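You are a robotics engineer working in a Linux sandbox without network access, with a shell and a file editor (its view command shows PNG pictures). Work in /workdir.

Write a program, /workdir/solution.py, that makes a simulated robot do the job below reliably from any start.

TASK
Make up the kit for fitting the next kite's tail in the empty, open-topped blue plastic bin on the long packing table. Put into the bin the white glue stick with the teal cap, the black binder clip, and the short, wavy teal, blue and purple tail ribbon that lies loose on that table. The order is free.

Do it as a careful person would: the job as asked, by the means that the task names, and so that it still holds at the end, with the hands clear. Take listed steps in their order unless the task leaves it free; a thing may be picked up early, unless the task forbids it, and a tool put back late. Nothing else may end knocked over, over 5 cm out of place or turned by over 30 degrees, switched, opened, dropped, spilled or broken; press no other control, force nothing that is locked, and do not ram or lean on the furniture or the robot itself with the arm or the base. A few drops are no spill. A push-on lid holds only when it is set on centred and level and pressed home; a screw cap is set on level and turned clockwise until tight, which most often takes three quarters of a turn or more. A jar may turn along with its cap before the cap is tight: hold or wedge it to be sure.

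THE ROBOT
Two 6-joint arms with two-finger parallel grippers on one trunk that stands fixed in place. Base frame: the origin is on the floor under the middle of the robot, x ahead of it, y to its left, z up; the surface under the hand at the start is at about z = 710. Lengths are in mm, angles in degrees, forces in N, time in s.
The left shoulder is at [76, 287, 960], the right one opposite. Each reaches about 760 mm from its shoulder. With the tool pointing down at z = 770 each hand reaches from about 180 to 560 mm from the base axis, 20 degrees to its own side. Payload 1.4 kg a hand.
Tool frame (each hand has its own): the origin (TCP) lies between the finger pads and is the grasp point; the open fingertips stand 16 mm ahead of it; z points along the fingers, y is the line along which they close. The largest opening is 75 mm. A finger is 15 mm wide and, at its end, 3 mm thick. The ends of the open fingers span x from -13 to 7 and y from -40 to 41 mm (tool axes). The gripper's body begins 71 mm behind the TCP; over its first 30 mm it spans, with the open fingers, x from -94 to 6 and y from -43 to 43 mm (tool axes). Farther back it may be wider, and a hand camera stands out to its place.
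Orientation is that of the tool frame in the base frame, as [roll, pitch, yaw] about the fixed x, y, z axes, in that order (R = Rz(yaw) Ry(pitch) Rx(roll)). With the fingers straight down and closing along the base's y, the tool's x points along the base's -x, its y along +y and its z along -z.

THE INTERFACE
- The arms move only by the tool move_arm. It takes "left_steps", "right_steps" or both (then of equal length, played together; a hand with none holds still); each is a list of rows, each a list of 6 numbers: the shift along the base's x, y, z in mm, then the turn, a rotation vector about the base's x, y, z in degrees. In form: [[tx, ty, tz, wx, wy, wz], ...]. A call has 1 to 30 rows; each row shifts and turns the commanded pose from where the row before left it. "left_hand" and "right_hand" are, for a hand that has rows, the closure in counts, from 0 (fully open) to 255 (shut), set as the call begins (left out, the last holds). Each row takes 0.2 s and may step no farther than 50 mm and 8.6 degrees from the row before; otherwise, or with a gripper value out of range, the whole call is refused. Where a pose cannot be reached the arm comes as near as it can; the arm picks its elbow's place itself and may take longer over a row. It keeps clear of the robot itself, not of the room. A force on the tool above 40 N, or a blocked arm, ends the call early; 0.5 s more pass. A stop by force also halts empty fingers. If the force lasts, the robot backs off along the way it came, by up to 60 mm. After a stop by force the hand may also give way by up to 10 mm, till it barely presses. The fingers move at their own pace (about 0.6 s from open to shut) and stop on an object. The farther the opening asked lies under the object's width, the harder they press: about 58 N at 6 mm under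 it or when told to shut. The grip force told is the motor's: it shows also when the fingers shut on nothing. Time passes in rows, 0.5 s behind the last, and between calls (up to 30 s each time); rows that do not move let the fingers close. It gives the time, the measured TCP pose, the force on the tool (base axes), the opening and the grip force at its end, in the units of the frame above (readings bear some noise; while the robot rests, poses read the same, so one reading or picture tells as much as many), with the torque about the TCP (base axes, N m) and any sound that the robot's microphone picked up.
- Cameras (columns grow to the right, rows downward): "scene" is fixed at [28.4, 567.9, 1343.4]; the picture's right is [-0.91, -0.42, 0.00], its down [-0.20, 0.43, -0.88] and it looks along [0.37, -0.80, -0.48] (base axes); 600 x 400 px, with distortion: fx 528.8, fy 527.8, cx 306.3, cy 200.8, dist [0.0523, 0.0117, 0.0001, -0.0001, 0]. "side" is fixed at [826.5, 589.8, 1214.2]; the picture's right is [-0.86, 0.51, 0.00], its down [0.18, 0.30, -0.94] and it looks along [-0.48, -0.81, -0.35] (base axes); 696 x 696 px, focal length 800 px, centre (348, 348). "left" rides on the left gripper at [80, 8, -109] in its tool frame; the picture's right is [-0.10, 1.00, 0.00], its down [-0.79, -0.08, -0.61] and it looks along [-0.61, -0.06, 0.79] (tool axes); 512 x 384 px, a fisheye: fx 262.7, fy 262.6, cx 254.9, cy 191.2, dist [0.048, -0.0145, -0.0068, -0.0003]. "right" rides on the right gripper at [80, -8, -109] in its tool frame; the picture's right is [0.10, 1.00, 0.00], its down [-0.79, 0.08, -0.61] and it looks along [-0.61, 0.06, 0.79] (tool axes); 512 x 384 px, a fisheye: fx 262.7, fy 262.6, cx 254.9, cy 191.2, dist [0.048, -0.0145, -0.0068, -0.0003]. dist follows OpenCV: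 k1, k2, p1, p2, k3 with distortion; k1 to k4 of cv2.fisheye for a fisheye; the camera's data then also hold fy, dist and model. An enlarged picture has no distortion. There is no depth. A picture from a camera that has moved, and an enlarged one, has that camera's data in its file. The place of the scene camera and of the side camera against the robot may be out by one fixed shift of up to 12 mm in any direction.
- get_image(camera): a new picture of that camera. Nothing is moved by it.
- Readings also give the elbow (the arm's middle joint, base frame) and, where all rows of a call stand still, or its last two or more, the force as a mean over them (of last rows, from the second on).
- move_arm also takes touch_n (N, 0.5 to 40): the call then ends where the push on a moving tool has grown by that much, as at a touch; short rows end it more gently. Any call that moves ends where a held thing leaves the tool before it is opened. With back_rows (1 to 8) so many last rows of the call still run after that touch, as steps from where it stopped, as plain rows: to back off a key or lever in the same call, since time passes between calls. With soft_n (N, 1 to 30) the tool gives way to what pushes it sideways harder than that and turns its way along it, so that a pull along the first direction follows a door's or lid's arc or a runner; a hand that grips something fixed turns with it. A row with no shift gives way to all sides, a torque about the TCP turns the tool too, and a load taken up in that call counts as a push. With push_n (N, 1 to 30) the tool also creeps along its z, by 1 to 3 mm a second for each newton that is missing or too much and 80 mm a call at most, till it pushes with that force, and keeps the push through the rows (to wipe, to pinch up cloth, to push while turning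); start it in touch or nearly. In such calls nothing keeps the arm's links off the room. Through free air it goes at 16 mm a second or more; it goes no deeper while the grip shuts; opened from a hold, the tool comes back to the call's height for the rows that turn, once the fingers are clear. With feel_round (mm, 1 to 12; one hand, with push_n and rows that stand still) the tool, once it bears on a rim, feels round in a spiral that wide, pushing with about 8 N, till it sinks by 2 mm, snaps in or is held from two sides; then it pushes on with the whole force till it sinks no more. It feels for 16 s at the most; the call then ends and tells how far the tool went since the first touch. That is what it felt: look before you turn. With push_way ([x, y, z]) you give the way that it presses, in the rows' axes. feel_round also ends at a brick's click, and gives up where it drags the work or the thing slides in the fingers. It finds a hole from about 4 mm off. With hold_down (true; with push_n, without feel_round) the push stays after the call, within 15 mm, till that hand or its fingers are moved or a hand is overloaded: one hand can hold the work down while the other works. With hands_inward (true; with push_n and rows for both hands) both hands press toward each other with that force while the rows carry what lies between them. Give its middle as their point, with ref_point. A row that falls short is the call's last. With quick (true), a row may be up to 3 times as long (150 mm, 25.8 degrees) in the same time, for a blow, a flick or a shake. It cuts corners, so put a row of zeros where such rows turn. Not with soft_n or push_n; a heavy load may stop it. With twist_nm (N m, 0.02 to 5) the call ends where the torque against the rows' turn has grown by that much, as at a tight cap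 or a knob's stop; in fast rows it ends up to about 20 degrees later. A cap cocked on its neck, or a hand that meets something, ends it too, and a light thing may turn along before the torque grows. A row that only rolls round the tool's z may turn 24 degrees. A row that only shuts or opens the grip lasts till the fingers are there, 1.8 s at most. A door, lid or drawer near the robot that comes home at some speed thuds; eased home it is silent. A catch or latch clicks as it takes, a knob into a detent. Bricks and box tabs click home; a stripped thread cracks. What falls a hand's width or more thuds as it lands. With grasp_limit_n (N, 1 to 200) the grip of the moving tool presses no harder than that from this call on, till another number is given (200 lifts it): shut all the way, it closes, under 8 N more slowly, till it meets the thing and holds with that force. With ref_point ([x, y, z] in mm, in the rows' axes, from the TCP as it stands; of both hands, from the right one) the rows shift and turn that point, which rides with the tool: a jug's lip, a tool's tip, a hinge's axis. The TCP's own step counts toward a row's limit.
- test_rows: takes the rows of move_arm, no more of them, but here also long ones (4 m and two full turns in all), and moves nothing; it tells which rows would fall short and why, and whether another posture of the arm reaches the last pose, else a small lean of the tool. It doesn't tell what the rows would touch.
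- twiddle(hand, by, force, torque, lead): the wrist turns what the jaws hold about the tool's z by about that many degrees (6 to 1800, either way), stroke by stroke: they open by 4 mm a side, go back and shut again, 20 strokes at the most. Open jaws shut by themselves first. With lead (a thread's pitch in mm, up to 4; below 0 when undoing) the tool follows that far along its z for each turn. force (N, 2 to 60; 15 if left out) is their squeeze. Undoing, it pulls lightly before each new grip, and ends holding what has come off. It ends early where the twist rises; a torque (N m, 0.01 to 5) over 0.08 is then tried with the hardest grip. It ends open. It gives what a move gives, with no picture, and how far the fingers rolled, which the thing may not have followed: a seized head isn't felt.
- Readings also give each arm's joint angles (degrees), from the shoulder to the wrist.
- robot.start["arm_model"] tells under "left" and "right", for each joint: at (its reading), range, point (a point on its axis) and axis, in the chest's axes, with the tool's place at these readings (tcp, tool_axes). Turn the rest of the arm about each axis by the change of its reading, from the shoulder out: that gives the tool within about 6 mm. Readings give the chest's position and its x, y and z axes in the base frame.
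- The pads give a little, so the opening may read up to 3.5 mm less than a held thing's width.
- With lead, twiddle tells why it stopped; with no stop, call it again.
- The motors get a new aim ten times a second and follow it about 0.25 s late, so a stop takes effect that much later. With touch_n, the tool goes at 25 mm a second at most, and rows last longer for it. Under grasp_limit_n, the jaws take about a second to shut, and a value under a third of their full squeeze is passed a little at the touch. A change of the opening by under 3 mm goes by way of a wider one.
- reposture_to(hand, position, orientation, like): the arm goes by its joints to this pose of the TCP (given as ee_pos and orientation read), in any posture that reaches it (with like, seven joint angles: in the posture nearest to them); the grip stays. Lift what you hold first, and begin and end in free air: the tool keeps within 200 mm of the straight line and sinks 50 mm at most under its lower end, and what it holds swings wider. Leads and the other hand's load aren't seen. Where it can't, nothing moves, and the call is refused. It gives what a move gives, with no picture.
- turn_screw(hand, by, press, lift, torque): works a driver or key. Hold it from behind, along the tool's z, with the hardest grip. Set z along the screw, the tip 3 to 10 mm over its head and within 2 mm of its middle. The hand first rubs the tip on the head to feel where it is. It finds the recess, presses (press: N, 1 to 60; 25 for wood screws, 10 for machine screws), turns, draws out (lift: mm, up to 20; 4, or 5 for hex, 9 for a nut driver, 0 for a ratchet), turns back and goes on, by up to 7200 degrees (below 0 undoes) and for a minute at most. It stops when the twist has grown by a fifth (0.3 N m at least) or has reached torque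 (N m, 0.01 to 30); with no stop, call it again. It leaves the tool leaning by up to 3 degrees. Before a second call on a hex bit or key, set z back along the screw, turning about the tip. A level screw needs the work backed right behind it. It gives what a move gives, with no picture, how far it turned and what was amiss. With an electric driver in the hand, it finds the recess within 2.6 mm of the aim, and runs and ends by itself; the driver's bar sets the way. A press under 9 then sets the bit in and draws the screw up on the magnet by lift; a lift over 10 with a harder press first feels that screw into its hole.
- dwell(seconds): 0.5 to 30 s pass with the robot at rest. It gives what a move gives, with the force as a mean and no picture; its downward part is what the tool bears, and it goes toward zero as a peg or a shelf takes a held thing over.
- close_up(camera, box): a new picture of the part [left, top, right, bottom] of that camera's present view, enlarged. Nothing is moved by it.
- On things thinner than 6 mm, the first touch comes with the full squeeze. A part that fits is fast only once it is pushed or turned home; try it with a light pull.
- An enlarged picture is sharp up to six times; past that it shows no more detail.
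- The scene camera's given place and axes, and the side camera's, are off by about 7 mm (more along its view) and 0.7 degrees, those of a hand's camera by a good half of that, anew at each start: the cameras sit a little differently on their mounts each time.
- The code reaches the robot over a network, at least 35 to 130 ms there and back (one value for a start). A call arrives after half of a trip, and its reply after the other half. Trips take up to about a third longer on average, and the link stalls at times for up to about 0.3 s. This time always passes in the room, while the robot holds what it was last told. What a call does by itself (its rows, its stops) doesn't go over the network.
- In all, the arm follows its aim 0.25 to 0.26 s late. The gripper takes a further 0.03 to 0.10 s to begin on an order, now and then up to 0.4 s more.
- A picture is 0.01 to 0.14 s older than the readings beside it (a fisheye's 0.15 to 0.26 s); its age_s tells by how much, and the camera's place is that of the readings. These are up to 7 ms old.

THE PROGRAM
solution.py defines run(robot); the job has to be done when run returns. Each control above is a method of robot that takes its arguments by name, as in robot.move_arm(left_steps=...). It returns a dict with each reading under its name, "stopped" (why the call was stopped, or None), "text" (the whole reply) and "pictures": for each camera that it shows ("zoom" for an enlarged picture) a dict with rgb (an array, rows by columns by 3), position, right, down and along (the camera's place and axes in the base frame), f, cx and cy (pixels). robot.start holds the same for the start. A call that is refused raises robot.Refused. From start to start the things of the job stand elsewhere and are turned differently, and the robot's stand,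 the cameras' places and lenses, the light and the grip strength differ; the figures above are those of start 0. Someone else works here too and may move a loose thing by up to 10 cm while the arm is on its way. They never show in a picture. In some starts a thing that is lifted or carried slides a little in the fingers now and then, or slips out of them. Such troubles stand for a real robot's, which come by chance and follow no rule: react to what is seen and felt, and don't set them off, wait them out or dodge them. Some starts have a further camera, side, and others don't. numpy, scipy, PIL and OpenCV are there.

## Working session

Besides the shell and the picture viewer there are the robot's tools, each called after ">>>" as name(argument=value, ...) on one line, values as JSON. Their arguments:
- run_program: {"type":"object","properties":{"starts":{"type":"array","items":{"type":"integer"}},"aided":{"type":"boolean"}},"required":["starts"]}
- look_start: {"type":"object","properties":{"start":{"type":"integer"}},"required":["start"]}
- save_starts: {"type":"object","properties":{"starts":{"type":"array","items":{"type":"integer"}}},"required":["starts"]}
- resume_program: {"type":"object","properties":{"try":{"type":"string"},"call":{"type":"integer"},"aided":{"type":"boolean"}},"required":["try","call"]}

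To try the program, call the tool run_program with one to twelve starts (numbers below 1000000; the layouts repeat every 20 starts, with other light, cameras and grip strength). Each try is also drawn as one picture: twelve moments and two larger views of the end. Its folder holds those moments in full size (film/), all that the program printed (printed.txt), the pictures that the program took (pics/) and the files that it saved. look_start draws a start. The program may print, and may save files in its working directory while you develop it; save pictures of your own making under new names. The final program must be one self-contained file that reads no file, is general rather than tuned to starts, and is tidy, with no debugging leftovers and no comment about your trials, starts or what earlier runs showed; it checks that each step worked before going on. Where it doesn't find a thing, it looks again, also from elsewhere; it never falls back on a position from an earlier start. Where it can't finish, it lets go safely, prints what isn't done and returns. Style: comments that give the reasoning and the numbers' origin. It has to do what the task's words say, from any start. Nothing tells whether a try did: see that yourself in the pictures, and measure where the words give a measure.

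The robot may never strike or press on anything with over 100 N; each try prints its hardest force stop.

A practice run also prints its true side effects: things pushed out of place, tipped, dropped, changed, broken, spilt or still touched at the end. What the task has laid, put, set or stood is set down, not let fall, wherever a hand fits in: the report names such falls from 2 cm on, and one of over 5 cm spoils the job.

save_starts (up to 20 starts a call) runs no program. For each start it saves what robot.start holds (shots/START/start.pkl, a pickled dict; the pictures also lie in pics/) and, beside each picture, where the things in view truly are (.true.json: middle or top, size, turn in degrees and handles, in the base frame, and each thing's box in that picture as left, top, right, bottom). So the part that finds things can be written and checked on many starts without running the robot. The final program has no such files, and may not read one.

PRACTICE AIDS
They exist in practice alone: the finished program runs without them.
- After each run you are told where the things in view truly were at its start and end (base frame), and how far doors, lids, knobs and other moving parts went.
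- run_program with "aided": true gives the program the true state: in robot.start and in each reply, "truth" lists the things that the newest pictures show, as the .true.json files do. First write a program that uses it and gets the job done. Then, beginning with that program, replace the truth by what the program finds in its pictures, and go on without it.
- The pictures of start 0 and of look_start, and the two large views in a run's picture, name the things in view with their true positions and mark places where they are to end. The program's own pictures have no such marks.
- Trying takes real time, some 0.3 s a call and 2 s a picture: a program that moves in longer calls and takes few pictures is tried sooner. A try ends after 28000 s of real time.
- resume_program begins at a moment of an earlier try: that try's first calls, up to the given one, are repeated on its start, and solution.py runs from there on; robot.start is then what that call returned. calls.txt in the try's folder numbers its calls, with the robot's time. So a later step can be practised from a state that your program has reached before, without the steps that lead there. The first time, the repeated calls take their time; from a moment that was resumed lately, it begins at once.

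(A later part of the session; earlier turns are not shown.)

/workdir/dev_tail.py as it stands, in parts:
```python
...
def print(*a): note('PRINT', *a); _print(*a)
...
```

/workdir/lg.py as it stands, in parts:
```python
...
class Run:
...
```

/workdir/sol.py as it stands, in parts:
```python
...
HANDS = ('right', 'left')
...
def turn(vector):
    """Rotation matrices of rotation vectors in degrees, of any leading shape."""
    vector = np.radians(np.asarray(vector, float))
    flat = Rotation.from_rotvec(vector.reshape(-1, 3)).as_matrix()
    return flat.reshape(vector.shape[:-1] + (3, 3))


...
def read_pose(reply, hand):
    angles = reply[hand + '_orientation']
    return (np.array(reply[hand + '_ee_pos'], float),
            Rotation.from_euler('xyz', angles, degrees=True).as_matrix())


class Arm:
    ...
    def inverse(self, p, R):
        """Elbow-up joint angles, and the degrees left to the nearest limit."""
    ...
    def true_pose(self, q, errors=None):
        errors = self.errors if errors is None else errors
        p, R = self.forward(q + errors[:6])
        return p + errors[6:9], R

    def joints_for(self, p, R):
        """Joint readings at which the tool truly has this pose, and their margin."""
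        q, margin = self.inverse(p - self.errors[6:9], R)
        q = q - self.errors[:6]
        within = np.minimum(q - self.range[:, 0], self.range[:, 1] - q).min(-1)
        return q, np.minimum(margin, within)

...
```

```bash
cd /workdir && python3 lg.py 2 28 58 | cut -c1-330; python3 lg.py 2 p 13 14 27 28 29 43 44 59 74
```

```text
28 r 2 t 72.7 [ 251.1 -376.3 1007.5] [ 1 -3 -1] lag [ 1.6 -0.4 -0.9] [-0.2  0.1  0.1] m 8 F [-0.  0.  0.] gap 56.1  
29 r 16 t 76.5 [232.5 -35.2 890.1] [ 17 -17  -7] lag [-1.  -4.1  3.2] [-0.1 -0.   0.2] m 11 F [-3. -4. -1.] gap 56.1  
30 get_image {'camera': 'right'}
31 r 4 t 78.0 [235.5 -30.4 877.2] [ 16 -18  -8] lag [-0.6 -3.2  3. ] [ 0.  -0.2  0.2] m 12 F [-2. -4.  1.] gap 56.1  
32 r 4 t 79.4 [237.6 -29.  865.1] [ 16 -18  -8] lag [-1.  -1.4  2.4] [ 0.1 -0.5 -0.1] m 13 F [-2. -2.  1.] gap 56.1  
33 r 4 t 80.7 [238.5 -28.9 854.6] [ 16 -20  -9] lag [-1.7 -1.   3.3] [-0.3 -0.3  0.1] m 13 F [-4. -4.  1.] gap 56.1  
34 r 4 t 82.1 [241.2 -26.3 842.6] [ 16 -19  -9] lag [0.4 1.7 4.8] [ 0.2 -0.9  0.3] m 15 F [-1. -1.  3.] gap 56.1  
35 r 4 t 83.4 [240.6 -27.9 829. ] [ 16 -20  -9] lag [0.6 2.  4.7] [ 0.2 -0.8  0.2] m 16 F [-1.  0.  2.] gap 56.1  
36 r 4 t 84.8 [242.  -27.4 817.1] [ 16 -21  -9] lag [0.5 1.4 4.5] [ 0.3 -0.6  0.3] m 18 F [-1. -0.  2.] gap 56.1  
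37 r 4 t 86.2 [241.7 -27.3 805.1] [ 16 -21  -9] lag [-0.9  0.2  4.4] [-0.1 -0.1  0.3] m 19 F [-3. -2.  1.] gap 56.1  
38 r 4 t 87.5 [244.  -25.4 793.4] [ 16 -21  -9] lag [-0.2  1.4  5. ] [-0.1 -0.2  0.1] m 21 F [-2. -1.  2.] gap 56.1  
39 r 4 t 88.9 [245.8 -23.6 780.4] [ 16 -20  -8] lag [1.1 2.8 4.3] [ 0.4 -0.9  0.1] m 24 F [-1.  0.  1.] gap 56.1  
40 r 4 t 90.3 [245.3 -25.6 769.3] [ 16 -20  -8] lag [-0.5  0.3  4. ] [-0.1 -0.4  0.2] m 25 F [-4. -3.  2.] gap 56.1  
41 get_image {'camera': 'right'}
    [41|p14] refit [0.92] 0.27
    [41|p14] shift [ 0.2 -1.3  0. ]
42 r 4 t 91.8 [247.1 -23.2 767.6] [ 16 -20  -8] lag [ 0.8  3.2 14.6] [ 0.2 -0.4  0.3] m 25 F [-1. -1.  7.] gap 56.1  
43 r 5 t 93.3 [257.2 -12.  760.3] [ 17 -17  -6] lag [12.1 16.7 30.3] [ 3.1 -2.9  0.2] m 29 F [-1. -1. 14.] gap 56.1  
44 r 5 t 94.9 [263.8  -7.1 755.1] [ 17 -16  -5] lag [30.4 35.4 40.6] [ 7.4 -6.2  0.1] m 30 F [ 0.  0. 20.] gap 56.1  
45 r 5 t 96.5 [259.2  -8.7 753.8] [ 17 -17  -5] lag [45.6 51.8 49.1] [11.2 -8.9 -0.4] m 30 F [ 6.  5. 26.] gap 56.1  
46 r 2 t 97.4 [258.9  -9.  753.8] [ 17 -17  -5] lag [45.3 51.5 49.1] [11.1 -8.8 -0.3] m 30 F [ 5.  4. 26.] gap 56.1  
47 r 5 t 99.0 [202.5 -73.7 739.6] [ 13 -32 -17] lag [-3.6 -1.6 10.4] [-0.7  1.9 -0.3] m 23 F [1. 0. 3.] gap 55.8  
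48 r 9 t 101.3 [249.3 -23.7 753.3] [ 16 -19  -8] lag [-5.1 -4.9 -5.9] [-1.4  1.3  0. ] m 28 F [-0. -0. -2.] gap 55.8  
49 r 4 t 102.7 [248.2 -21.7 770. ] [ 17 -19  -8] lag [-0.8 -2.4 -6.1] [-0.8  0.1  0.1] m 26 F [-0. -1. -1.] gap 55.8  
50 r 4 t 104.1 [244.3 -25.7 780.6] [ 16 -21  -8] lag [-0.8 -3.4 -6.5] [-0.7  0.6  0.4] m 23 F [ 1.  2. -2.] gap 55.8  
51 r 4 t 105.5 [245.  -24.3 793.9] [ 16 -20  -8] lag [ 0.2 -2.1 -5.6] [-0.1  0.6 -0.1] m 22 F [ 2.  0. -1.] gap 55.8  
52 r 4 t 106.8 [241.2 -26.3 805.1] [ 16 -21  -9] lag [-2.  -1.9 -5.7] [-0.4  0.8 -0.1] m 19 F [-0. -1. -2.] gap 55.8  
53 r 4 t 108.2 [242.2 -26.7 816. ] [ 16 -21  -9] lag [-2.8 -1.4 -7.2] [-0.8  0.8  0.2] m 17 F [ 1.  1. -2.] gap 55.8  
54 r 4 t 109.5 [243.5 -25.9 831.7] [ 16 -20  -9] lag [ 0.7  0.6 -4.6] [-0.3  0.1  0.1] m 16 F [ 2.  3. -2.] gap 55.8  
55 r 4 t 110.9 [237.4 -30.8 841.3] [ 16 -20  -9] lag [ 0.5 -1.  -4. ] [-0.4  0.3 -0.2] m 15 F [ 2.  3. -1.] gap 55.8  
56 r 4 t 112.3 [239.9 -27.3 852.9] [ 16 -19  -9] lag [-0.5 -1.5 -6.1] [-0.7  0.7 -0.1] m 14 F [ 2.  2. -2.] gap 55.8  
57 r 4 t 113.6 [237.5 -29.7 865.1] [ 16 -18  -8] lag [ 2.2  1.3 -5.1] [ 0.1  0.1 -0. ] m 13 F [ 4.  4. -1.] gap 55.8  
58 r 4 t 115.0 [234.5 -31.2 877. ] [ 16 -18  -8] lag [ 1.6  1.4 -5.7] [-0.3  0.4  0. ] m 12 F [ 3.  2. -1.] gap 55.8  
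```

View /workdir/view/s.png

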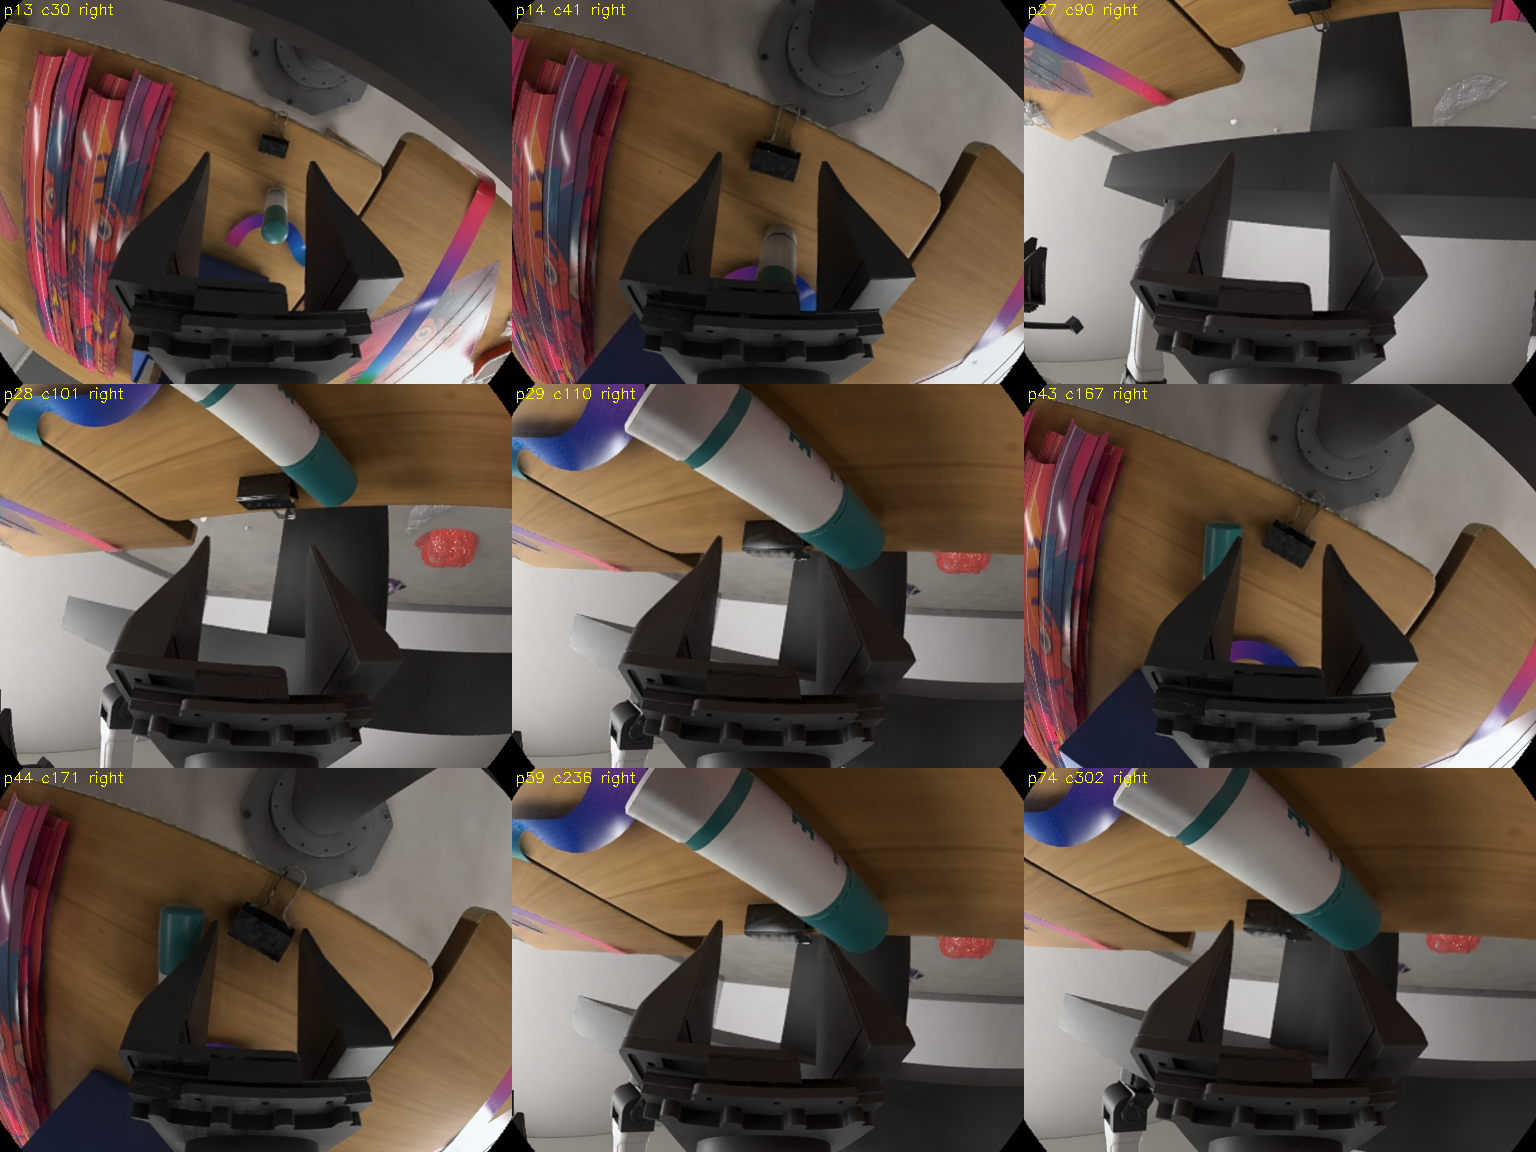

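```bash
cd /workdir && grep -n "release\|down" runs/011_start5/notes.txt; cat > t17.py <<'E'
from lg import *
np.set_printoptions(precision=2,suppress=True,linewidth=220,formatter={'float':lambda v:f'{v:5.1f}'})
s=Run(sys.argv[1]); a,b=int(sys.argv[2]),int(sys.argv[3]); T={k:t for k,h,t,_,_ in s.D['steps']}
aim={h:list(read_pose(s.start,h)) for h in HANDS}; lq={h:s.arms[h].inverse(*aim[h])[0] for h in HANDS}; la=dict(lq)
for k,e in enumerate(s.calls):
    if e[0]=='move_arm':
        h='left' if 'left_steps' in e[1] else 'right'; rows=e[1][h+'_steps']; r=e[2]; A=s.arms[h]
        for row in rows: aim[h]=[aim[h][0]+row[:3],turn(row[3:])@aim[h][1]]
        q=A.inverse(*read_pose(r,h))[0]; qa=A.inverse(*aim[h])[0]
        if a<=k<=b and k in T: print(k,h[0],len(rows),'tgt',A.joints_for(*T[k])[0][1:4],'dcmd',(qa-la[h])[1:4],'dq',(q-lq[h])[1:4],'lag',(q-qa)[1:4],'miss',A.true_pose(q)[0]-T[k][0],'lagz %.1f'%(read_pose(r,h)[0]-aim[h][0])[2], 'real',np.array(r[h+'_joint angles'])[[1,3,4]]-q[1:4])
        lq[h],la[h]=q,qa
E
python3 t17.py 5 64 100
```

```text
7:[63|p17] release 16.90 [581.  83. 742.][-86.   3.  18.]
9:[80|p18] down 30.80 [0.03, 0.34, -0.34]
13:[133|p26] release 20.10 [537.  27. 751.][ 4. 13. -7.]
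15:[153|p27] down 1.30 [ 4.6 -2.4  6.2]
20:[212|p35] release 19.49 [614.  34. 792.][-51.  35.  -0.]
22:[231|p36] down 23.80 [ 3.4 -1.7 -2. ]
66 l 4 tgt [ 60.3  38.4  57.4] dcmd [ -0.6   4.3  -2.6] dq [  0.7   3.7  -2.1] lag [  0.6   0.1  -0.0] miss [ -3.1   2.9 -10.2] lagz -6.0 real [  0.1   0.0   0.0]
67 l 3 tgt [ 61.5  38.6  56.5] dcmd [  0.5   0.1  -1.4] dq [  0.4  -0.4  -1.2] lag [  0.4  -0.4   0.2] miss [  1.1   0.0   1.0] lagz -2.3 real [ -0.2   0.5  -0.3]
68 l 4 tgt [ 62.8  38.8  55.6] dcmd [  1.0   0.8  -1.1] dq [  0.1   1.3  -1.0] lag [ -0.5   0.1   0.3] miss [ -0.7   0.1   6.3] lagz 4.1 real [ -0.2   0.4  -0.2]
69 l 4 tgt [ 64.0  38.9  54.7] dcmd [  2.3  -0.9  -1.0] dq [  2.3  -1.0  -1.0] lag [ -0.5  -0.0   0.3] miss [  2.2  -1.1   3.1] lagz 4.6 real [ -0.1   0.3  -0.2]
70 l 4 tgt [ 65.3  39.1  53.7] dcmd [  1.3   1.2  -0.9] dq [  1.1   1.1  -1.0] lag [ -0.7  -0.1   0.2] miss [ -1.1   0.2  -0.5] lagz 6.9 real [  0.1  -0.1   0.1]
71 l 3 tgt [ 66.5  39.4  52.7] dcmd [  1.4  -0.4  -1.0] dq [  0.9   0.5  -1.6] lag [ -1.2   0.8  -0.4] miss [  0.6  -0.9   1.6] lagz 7.4 real [ -0.1   0.2  -0.2]
72 l 4 tgt [ 67.7  39.6  51.6] dcmd [  1.8  -1.0  -0.4] dq [  1.7  -0.6  -0.4] lag [ -1.3   1.2  -0.3] miss [  0.7  -0.4   1.5] lagz 6.4 real [  0.0   0.1  -0.2]
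73 l 4 tgt [ 69.0  39.8  50.5] dcmd [  1.3   0.8  -1.1] dq [  1.8  -0.1  -0.6] lag [ -0.7   0.3   0.2] miss [ -1.4   0.2  -2.9] lagz 5.8 real [ -0.0  -0.0  -0.0]
74 l 4 tgt [ 69.7  41.5  48.1] dcmd [  0.2   2.4  -2.9] dq [  0.4   2.7  -3.0] lag [ -0.5   0.5   0.1] miss [ -2.1   1.8  -4.9] lagz 1.7 real [  0.1  -0.0  -0.0]
75 l 3 tgt [ 70.4  43.1  45.8] dcmd [  0.4   1.1  -2.3] dq [  0.5   0.9  -2.3] lag [ -0.4   0.3   0.1] miss [  1.2   0.6   0.3] lagz 2.0 real [ -0.1   0.2  -0.1]
76 l 4 tgt [ 71.1  44.6  43.4] dcmd [  0.6   1.8  -2.3] dq [  0.7   0.4  -1.3] lag [ -0.3  -1.1   1.1] miss [  2.6  -0.7   6.0] lagz 8.1 real [ -0.2   0.4  -0.3]
77 l 3 tgt [ 71.1  44.6  43.4] dcmd [  0.0   1.3  -0.9] dq [  0.2   2.5  -1.8] lag [ -0.2   0.1   0.2] miss [ -2.7   2.1  -6.9] lagz 1.0 real [ -0.0   0.1  -0.0]
78 l 4 tgt [ 71.1  44.6  43.4] dcmd [ -0.3  -2.0   1.3] dq [ -0.2  -1.9   1.2] lag [ -0.1   0.2   0.2] miss [  1.7  -1.3   3.4] lagz -0.3 real [ -0.1   0.1  -0.0]
79 l 3 tgt [ 71.1  44.6  43.4] dcmd [ -0.0   1.4  -0.8] dq [  0.2   0.8  -0.3] lag [  0.1  -0.4   0.6] miss [ -1.2   0.6  -2.4] lagz 0.5 real [ -0.1   0.2  -0.1]
80 l 4 tgt [ 71.8  46.2  41.1] dcmd [  0.6   1.6  -2.5] dq [  0.3   2.0  -2.8] lag [ -0.3   0.0   0.3] miss [  0.0   0.3  -0.3] lagz 1.6 real [ -0.0   0.1  -0.1]
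83 l 4 tgt [ 71.1  44.6  43.4] dcmd [ -1.0  -2.3   3.0] dq [ -0.3  -1.7   2.6] lag [  0.4   0.2   0.1] miss [ -0.3   0.4  -1.4] lagz -5.4 real [ -0.1   0.2  -0.1]
84 l 5 tgt [ 70.4  43.1  45.8] dcmd [ -1.5  -1.6   2.3] dq [ -1.0  -1.6   2.5] lag [  1.0   0.2   0.3] miss [  0.3   0.3   1.8] lagz -10.4 real [ -0.1   0.2  -0.1]
85 l 4 tgt [ 69.7  41.5  48.1] dcmd [ -0.6  -1.5   2.1] dq [ -1.0  -1.4   1.5] lag [  0.5   0.2  -0.3] miss [  2.8  -2.8   4.1] lagz -6.2 real [  0.0  -0.1   0.1]
86 l 3 tgt [ 69.0  39.8  50.5] dcmd [ -0.3  -1.6   2.9] dq [ -0.4  -1.9   3.2] lag [  0.5  -0.0  -0.1] miss [  0.1  -0.8   1.8] lagz -4.3 real [  0.0   0.1  -0.0]
88 l 3 tgt [ 67.7  39.6  51.6] dcmd [ -1.2   0.0   0.8] dq [ -0.2  -0.8   1.5] lag [  1.4  -0.8   0.5] miss [ -1.3   1.1  -5.2] lagz -9.7 real [ -0.2   0.4  -0.3]
89 l 4 tgt [ 66.5  39.4  52.7] dcmd [ -2.1   0.9   0.5] dq [ -2.2   0.8   0.5] lag [  1.4  -1.0   0.5] miss [ -0.9   0.6  -1.3] lagz -8.3 real [ -0.1   0.3  -0.3]
90 l 4 tgt [ 65.3  39.1  53.7] dcmd [ -1.2  -1.0   1.0] dq [ -1.5  -0.4   1.0] lag [  1.1  -0.3   0.4] miss [  0.4  -0.4   1.5] lagz -9.4 real [  0.1  -0.0  -0.0]
91 l 3 tgt [ 64.0  38.9  54.7] dcmd [ -1.0  -0.3   1.0] dq [ -0.8  -0.3   0.9] lag [  1.3  -0.3   0.2] miss [  0.9   0.9  -1.6] lagz -11.5 real [ -0.0   0.1  -0.1]
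92 l 4 tgt [ 62.8  38.8  55.6] dcmd [ -1.4  -0.2   1.2] dq [ -1.3  -0.7   1.4] lag [  1.4  -0.8   0.5] miss [  0.6  -0.2   1.1] lagz -10.3 real [ -0.1   0.3  -0.1]
93 l 3 tgt [ 61.5  38.6  56.5] dcmd [ -1.4   0.7   0.6] dq [ -1.6   0.9   0.4] lag [  1.2  -0.5   0.3] miss [ -0.8   0.4  -0.7] lagz -8.9 real [ -0.1   0.3  -0.1]
94 l 4 tgt [ 60.3  38.4  57.4] dcmd [ -1.0  -1.2   1.1] dq [ -0.9  -1.5   1.6] lag [  1.2  -0.8   0.8] miss [  0.1  -1.3   3.2] lagz -7.8 real [  0.1  -0.2   0.1]
95 l 3 tgt [ 59.1  38.2  58.2] dcmd [ -1.3   1.2   0.3] dq [ -1.2   1.0   0.3] lag [  1.2  -1.0   0.8] miss [ -1.3   0.5  -3.2] lagz -7.6 real [  0.0   0.0  -0.0]
```

```bash
cd /workdir && python3 lg.py 1 133 142 | cut -c1-200; python3 - <<'E'
from lg import *
import collections,re
r=Run('1'); print(r.calls[134][2]['text']); print(r.calls[134][1]); print(r.calls[135][1])
C=collections.Counter()
for n in range(6):
    r=Run(str(n))
    for e in r.calls:
        if e[0]=='move_arm':
            for l in e[2]['text'].split('\n'):
                if not l.startswith(('left_','right_','t:','chest')): C[re.sub(r'[-\d.]+','N',l)[:260]]+=1
for k,v in C.most_common(): print(v,k)
print([k for k in e[2]])
E
```

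```text
133 get_image {'camera': 'right'}
    [133|p26] release 16.68 [ 601. -145.  739.][ 80.  -1. -17.]
134 r 9 t 214.3 [419.7 -23.4 916.4] [61  2  0] lag [  5.2   3.5 -22. ] [ 1.  -1.2 -0.2] m 1 F [-3. -4. -2.] gap 1.5  ['right hand out of reach, approached as far as the arm can: row 4 (row 4: joint 4 
135 r 5 t 215.0 [418.9 -23.7 918.7] [61  2  0] lag [ 10.3   7.8 -42.5] [ 2.1 -2.1  0.2] m 1 F [-5. -4. -2.] gap 1.5  ['right hand out of reach, approached as far as the arm can: row 1 (row 1: joint 4 
136 r 5 t 215.8 [418.8 -23.6 918.9] [61  2  0] lag [ 15.2  12.3 -62.8] [ 3.2 -3.   0.5] m 0 F [1. 2. 1.] gap 1.5  ['right hand out of reach, approached as far as the arm can: row 1 (row 1: joint 4 at 
137 r 2 t 217.2 [417.8 -24.4 917.6] [61  1  0] lag [ 14.2  11.5 -64.2] [ 2.9 -2.8  0.5] m 1 F [1. 2. 1.] gap 74.6  
138 r 17 t 221.2 [ 259.1 -380.8 1004. ] [0 0 0] lag [ 13.6  12.2 -64. ] [-1.1 -3.6  1.1] m 8 F [4. 0. 2.] gap 74.6  
    [138|p26] PRINT Looking again: something holds the right hand back
139 r 11 t 224.0 [ 300.  -127.9  959.5] [ 0 -1  1] lag [ 11.   11.  -62.2] [-0.8 -3.5  0.8] m 16 F [-2. -3. -1.] gap 74.6  
140 get_image {'camera': 'right'}
141 r 10 t 226.7 [333.1 -51.8 901.1] [-45   1   0] lag [ 14.1  10.1 -60.4] [-3.1 -2.3  0.6] m 26 F [-0. -1.  1.] gap 74.6  
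142 get_image {'camera': 'right'}
t: 214.3
left_ee_pos: [257.2, 378.7, 1003.1]
left_orientation: [-179.8, 0.3, -179.6]
left_contact_force: [1.3, -0.4, -0.4]
left_moment: [-0.01, -0.02, -0.02]
left_finger_gap: 75.3
left_grasp_force: 0.1
left_joint angles: [-18.3, -4.0, 0.0, 103.1, 80.7, 89.7, -17.9]
left_elbow: [63.4, 299.7, 1221.4]
right_ee_pos: [409.1, -5.7, 919.7]
right_orientation: [-178.2, 1.7, -113.1]
right_contact_force: [-3.4, -3.5, -1.8]
right_moment: [-0.03, -0.05, -0.02]
right_finger_gap: 1.5
right_grasp_force: 49.3
right_joint angles: [42.7, 56.7, 0.0, 34.2, 86.8, 90.9, -24.1]
right_elbow: [234.4, -138.9, 1103.8]
right hand out of reach, approached as far as the arm can: row 4 (row 4: joint 4 at its end (1 is at the shoulder); short by 9.0 mm and 0.0 degrees)
right joints allow a turn about the tool's z of: [10.0, -90.0]
chest position: [0.0, -0.1, 960.2]
chest axes: [[1.0, 0.0, 0.0], [0.0, 1.0, 0.0], [0.0, 0.0, 1.0]]
{'right_steps': [[1.0347778881276213, 1.02198070483567, 7.982452414132922, -0.12423816933685435, 0.13250709161009552, 0.004435605440558425], [0.4309273414291397, 0.4688801325861789, 8.655021418754927, -0.1380626249825645, 0.1472111451967032, 0.004932004509221915], [-0.3215692834341439, -0.22946790723048593, 8.38478777849491, -0.13808389128644594, 0.14719119685312193, 0.00493576737419508], [-1.0675476731495337, -0.9222481706135284, 8.06908478921298, -0.13810514508294638, 0.14717125460813732, 0.004939550964661558], [-1.8047666645177287, -1.6073738184458648, 7.7087446948397655, -0.13812638632128732, 0.1471513185149641, 0.004943355233661998], [-2.5310211365409714, -2.282789083642058, 7.304767341048887, -0.13814761495091843, 0.14713138862695807, 0.0049471801339336955], [-0.29255921579203914, -0.26499246315498226, 0.7066118122979788, -0.013815928487098457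, 0.014712043020741868, 0.0004949300215738077], [0.0, 0.0, 0.0, 0.0, 0.0, 0.0], [0.0, 0.0, 0.0, 0.0, 0.0, 0.0]]}
{'right_steps': [[-0.757400799457173, -0.4195677289643811, 8.008511799872622, -0.3848987537129278, 0.30375626788387317, -0.11476902426869035], [-2.089696896164128, -1.6379405094387494, 7.99834058378724, -0.4156752959153777, 0.32562409721726976, -0.12286905672619433], [-3.1065032574470592, -2.6114667858568623, 6.776905061825346, -0.38706340614189305, 0.3009769969049314, -0.11340369480535491], [0.0, 0.0, 0.0, 0.0, 0.0, 0.0], [0.0, 0.0, 0.0, 0.0, 0.0, 0.0]]}
962 right joints allow a turn about the tool's z of: [N, N]
642 left joints allow a turn about the tool's z of: [N, N]
5 right hand out of reach, approached as far as the arm can: row N (row N: joint N at its end (N is at the shoulder); short by N mm and N degrees)
1 heard: thud
['stopped', 'text', 't', 'left_ee_pos', 'left_orientation', 'left_contact_force', 'left_mean force', 'left_moment', 'left_finger_gap', 'left_grasp_force', 'left_joint angles', 'left_elbow', 'right_ee_pos', 'right_orientation', 'right_contact_force', 'right_mean force', 'right_moment', 'right_finger_gap', 'right_grasp_force', 'right_joint angles', 'right_elbow', "left joints allow a turn about the tool's z of", 'chest position', 'chest axes', 'truth', 'pictures']
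```

```bash
cd /workdir && python3 - <<'E'
from lg import *
def sheet(items,out,cols=3,scale=1):
    ims=[]
    for tag,idx in items:
        r=Run(tag)
        for i in idx:
            k,h,rep,_=r.pics[i]; im=np.ascontiguousarray(np.array(rep['pictures'][h]['rgb'],np.uint8)[...,::-1]); cv2.putText(im,f'{tag} p{i} {h}',(3,14),0,0.5,(0,255,255),1); ims.append(cv2.resize(im,None,fx=scale,fy=scale,interpolation=cv2.INTER_AREA))
    while len(ims)%cols: ims.append(0*ims[0])
    cv2.imwrite(out,np.vstack([np.hstack(ims[i:i+cols]) for i in range(0,len(ims),cols)]))
sheet([('5',[24,25,26,27,28,30]),('1',[27,29]),('4',[46])],'view/s.png')
import inspect
open('lg.py','a').write('')
print([len(Run(str(n)).pics) for n in range(6)])
E
cat >> lg.py <<'E'
def sheet(items,out='view/s.png',cols=3,scale=1):
    ims=[]
    for tag,idx in items:
        r=Run(str(tag))
        for i in idx:
            k,h,rep,_=r.pics[i]; im=np.ascontiguousarray(np.array(rep['pictures'][h]['rgb'],np.uint8)[...,::-1]); cv2.putText(im,f'{tag} p{i} {h}',(3,14),0,0.5,(0,255,255),1); ims.append(cv2.resize(im,None,fx=scale,fy=scale,interpolation=cv2.INTER_AREA))
    while len(ims)%cols: ims.append(0*ims[0])
    cv2.imwrite(out,np.vstack([np.hstack(ims[i:i+cols]) for i in range(0,len(ims),cols)]))
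E
```

```text
[44, 100, 105, 45, 105, 45]
```

View /workdir/view/s.png

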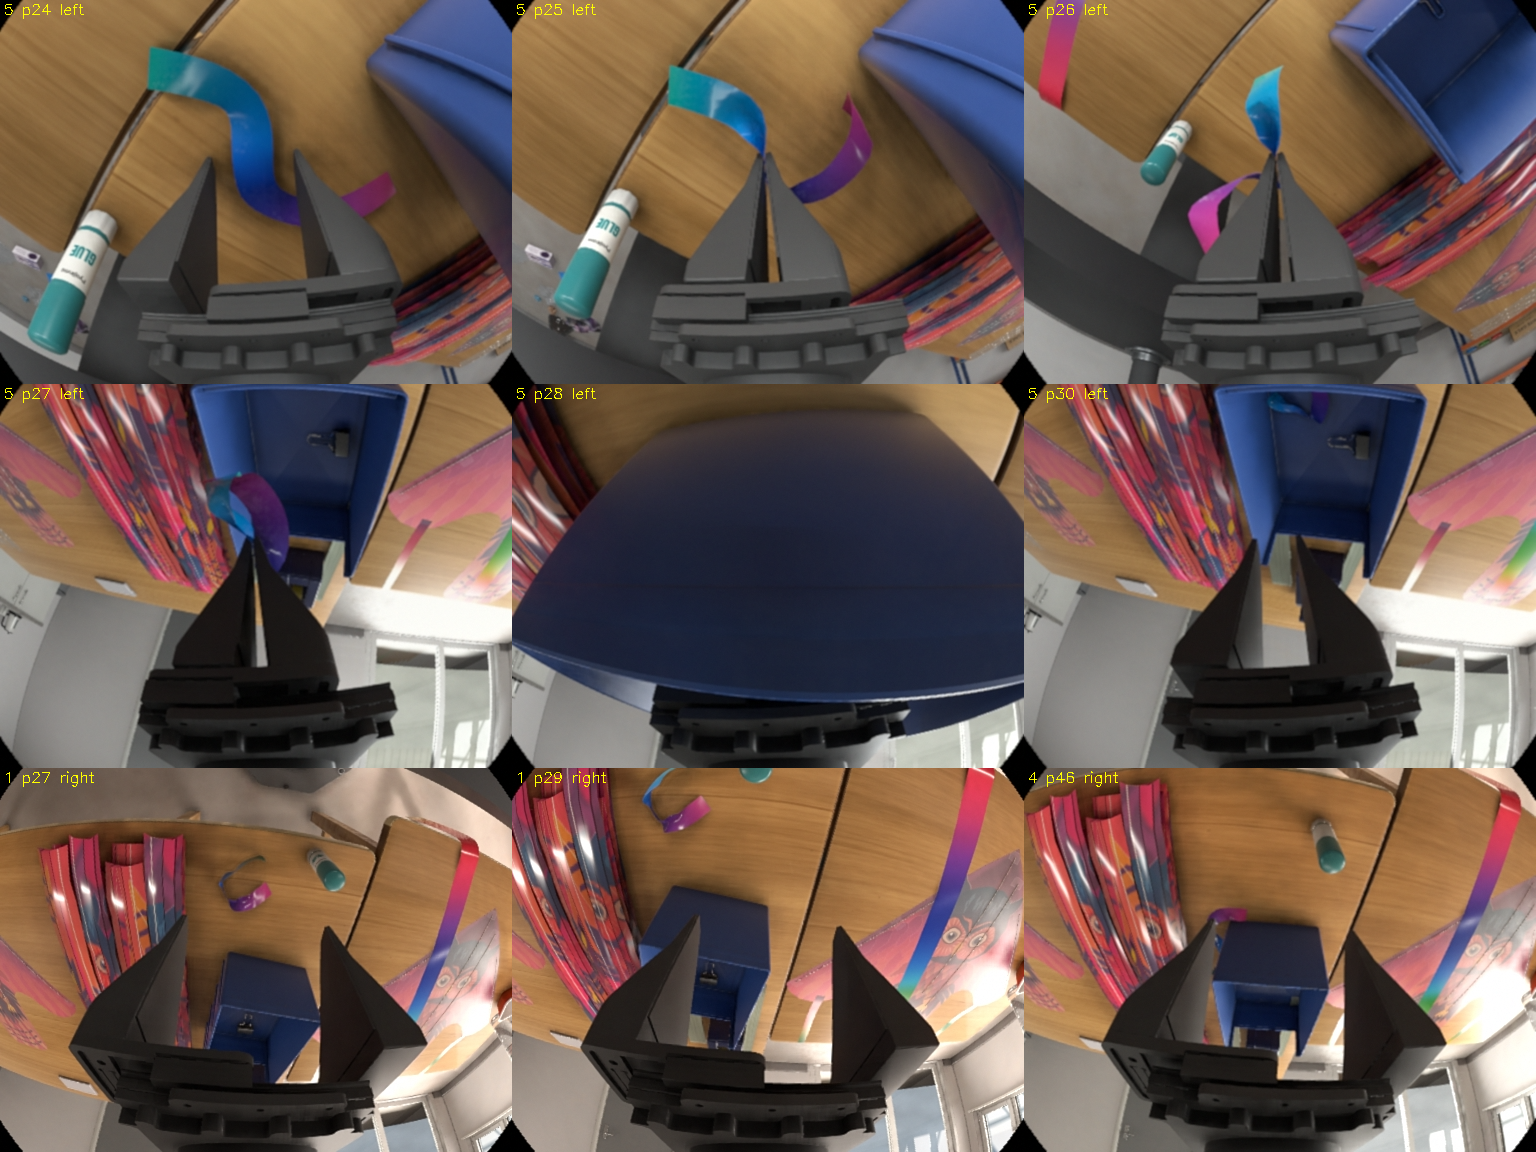

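```bash
cd /workdir && python3 -c "
from lg import *
sheet([(0,[38,39,41]),(3,[39,40,42]),(5,[39,41,42]),(2,[99,100,102])],cols=3)"
```

```text
(no output)
```

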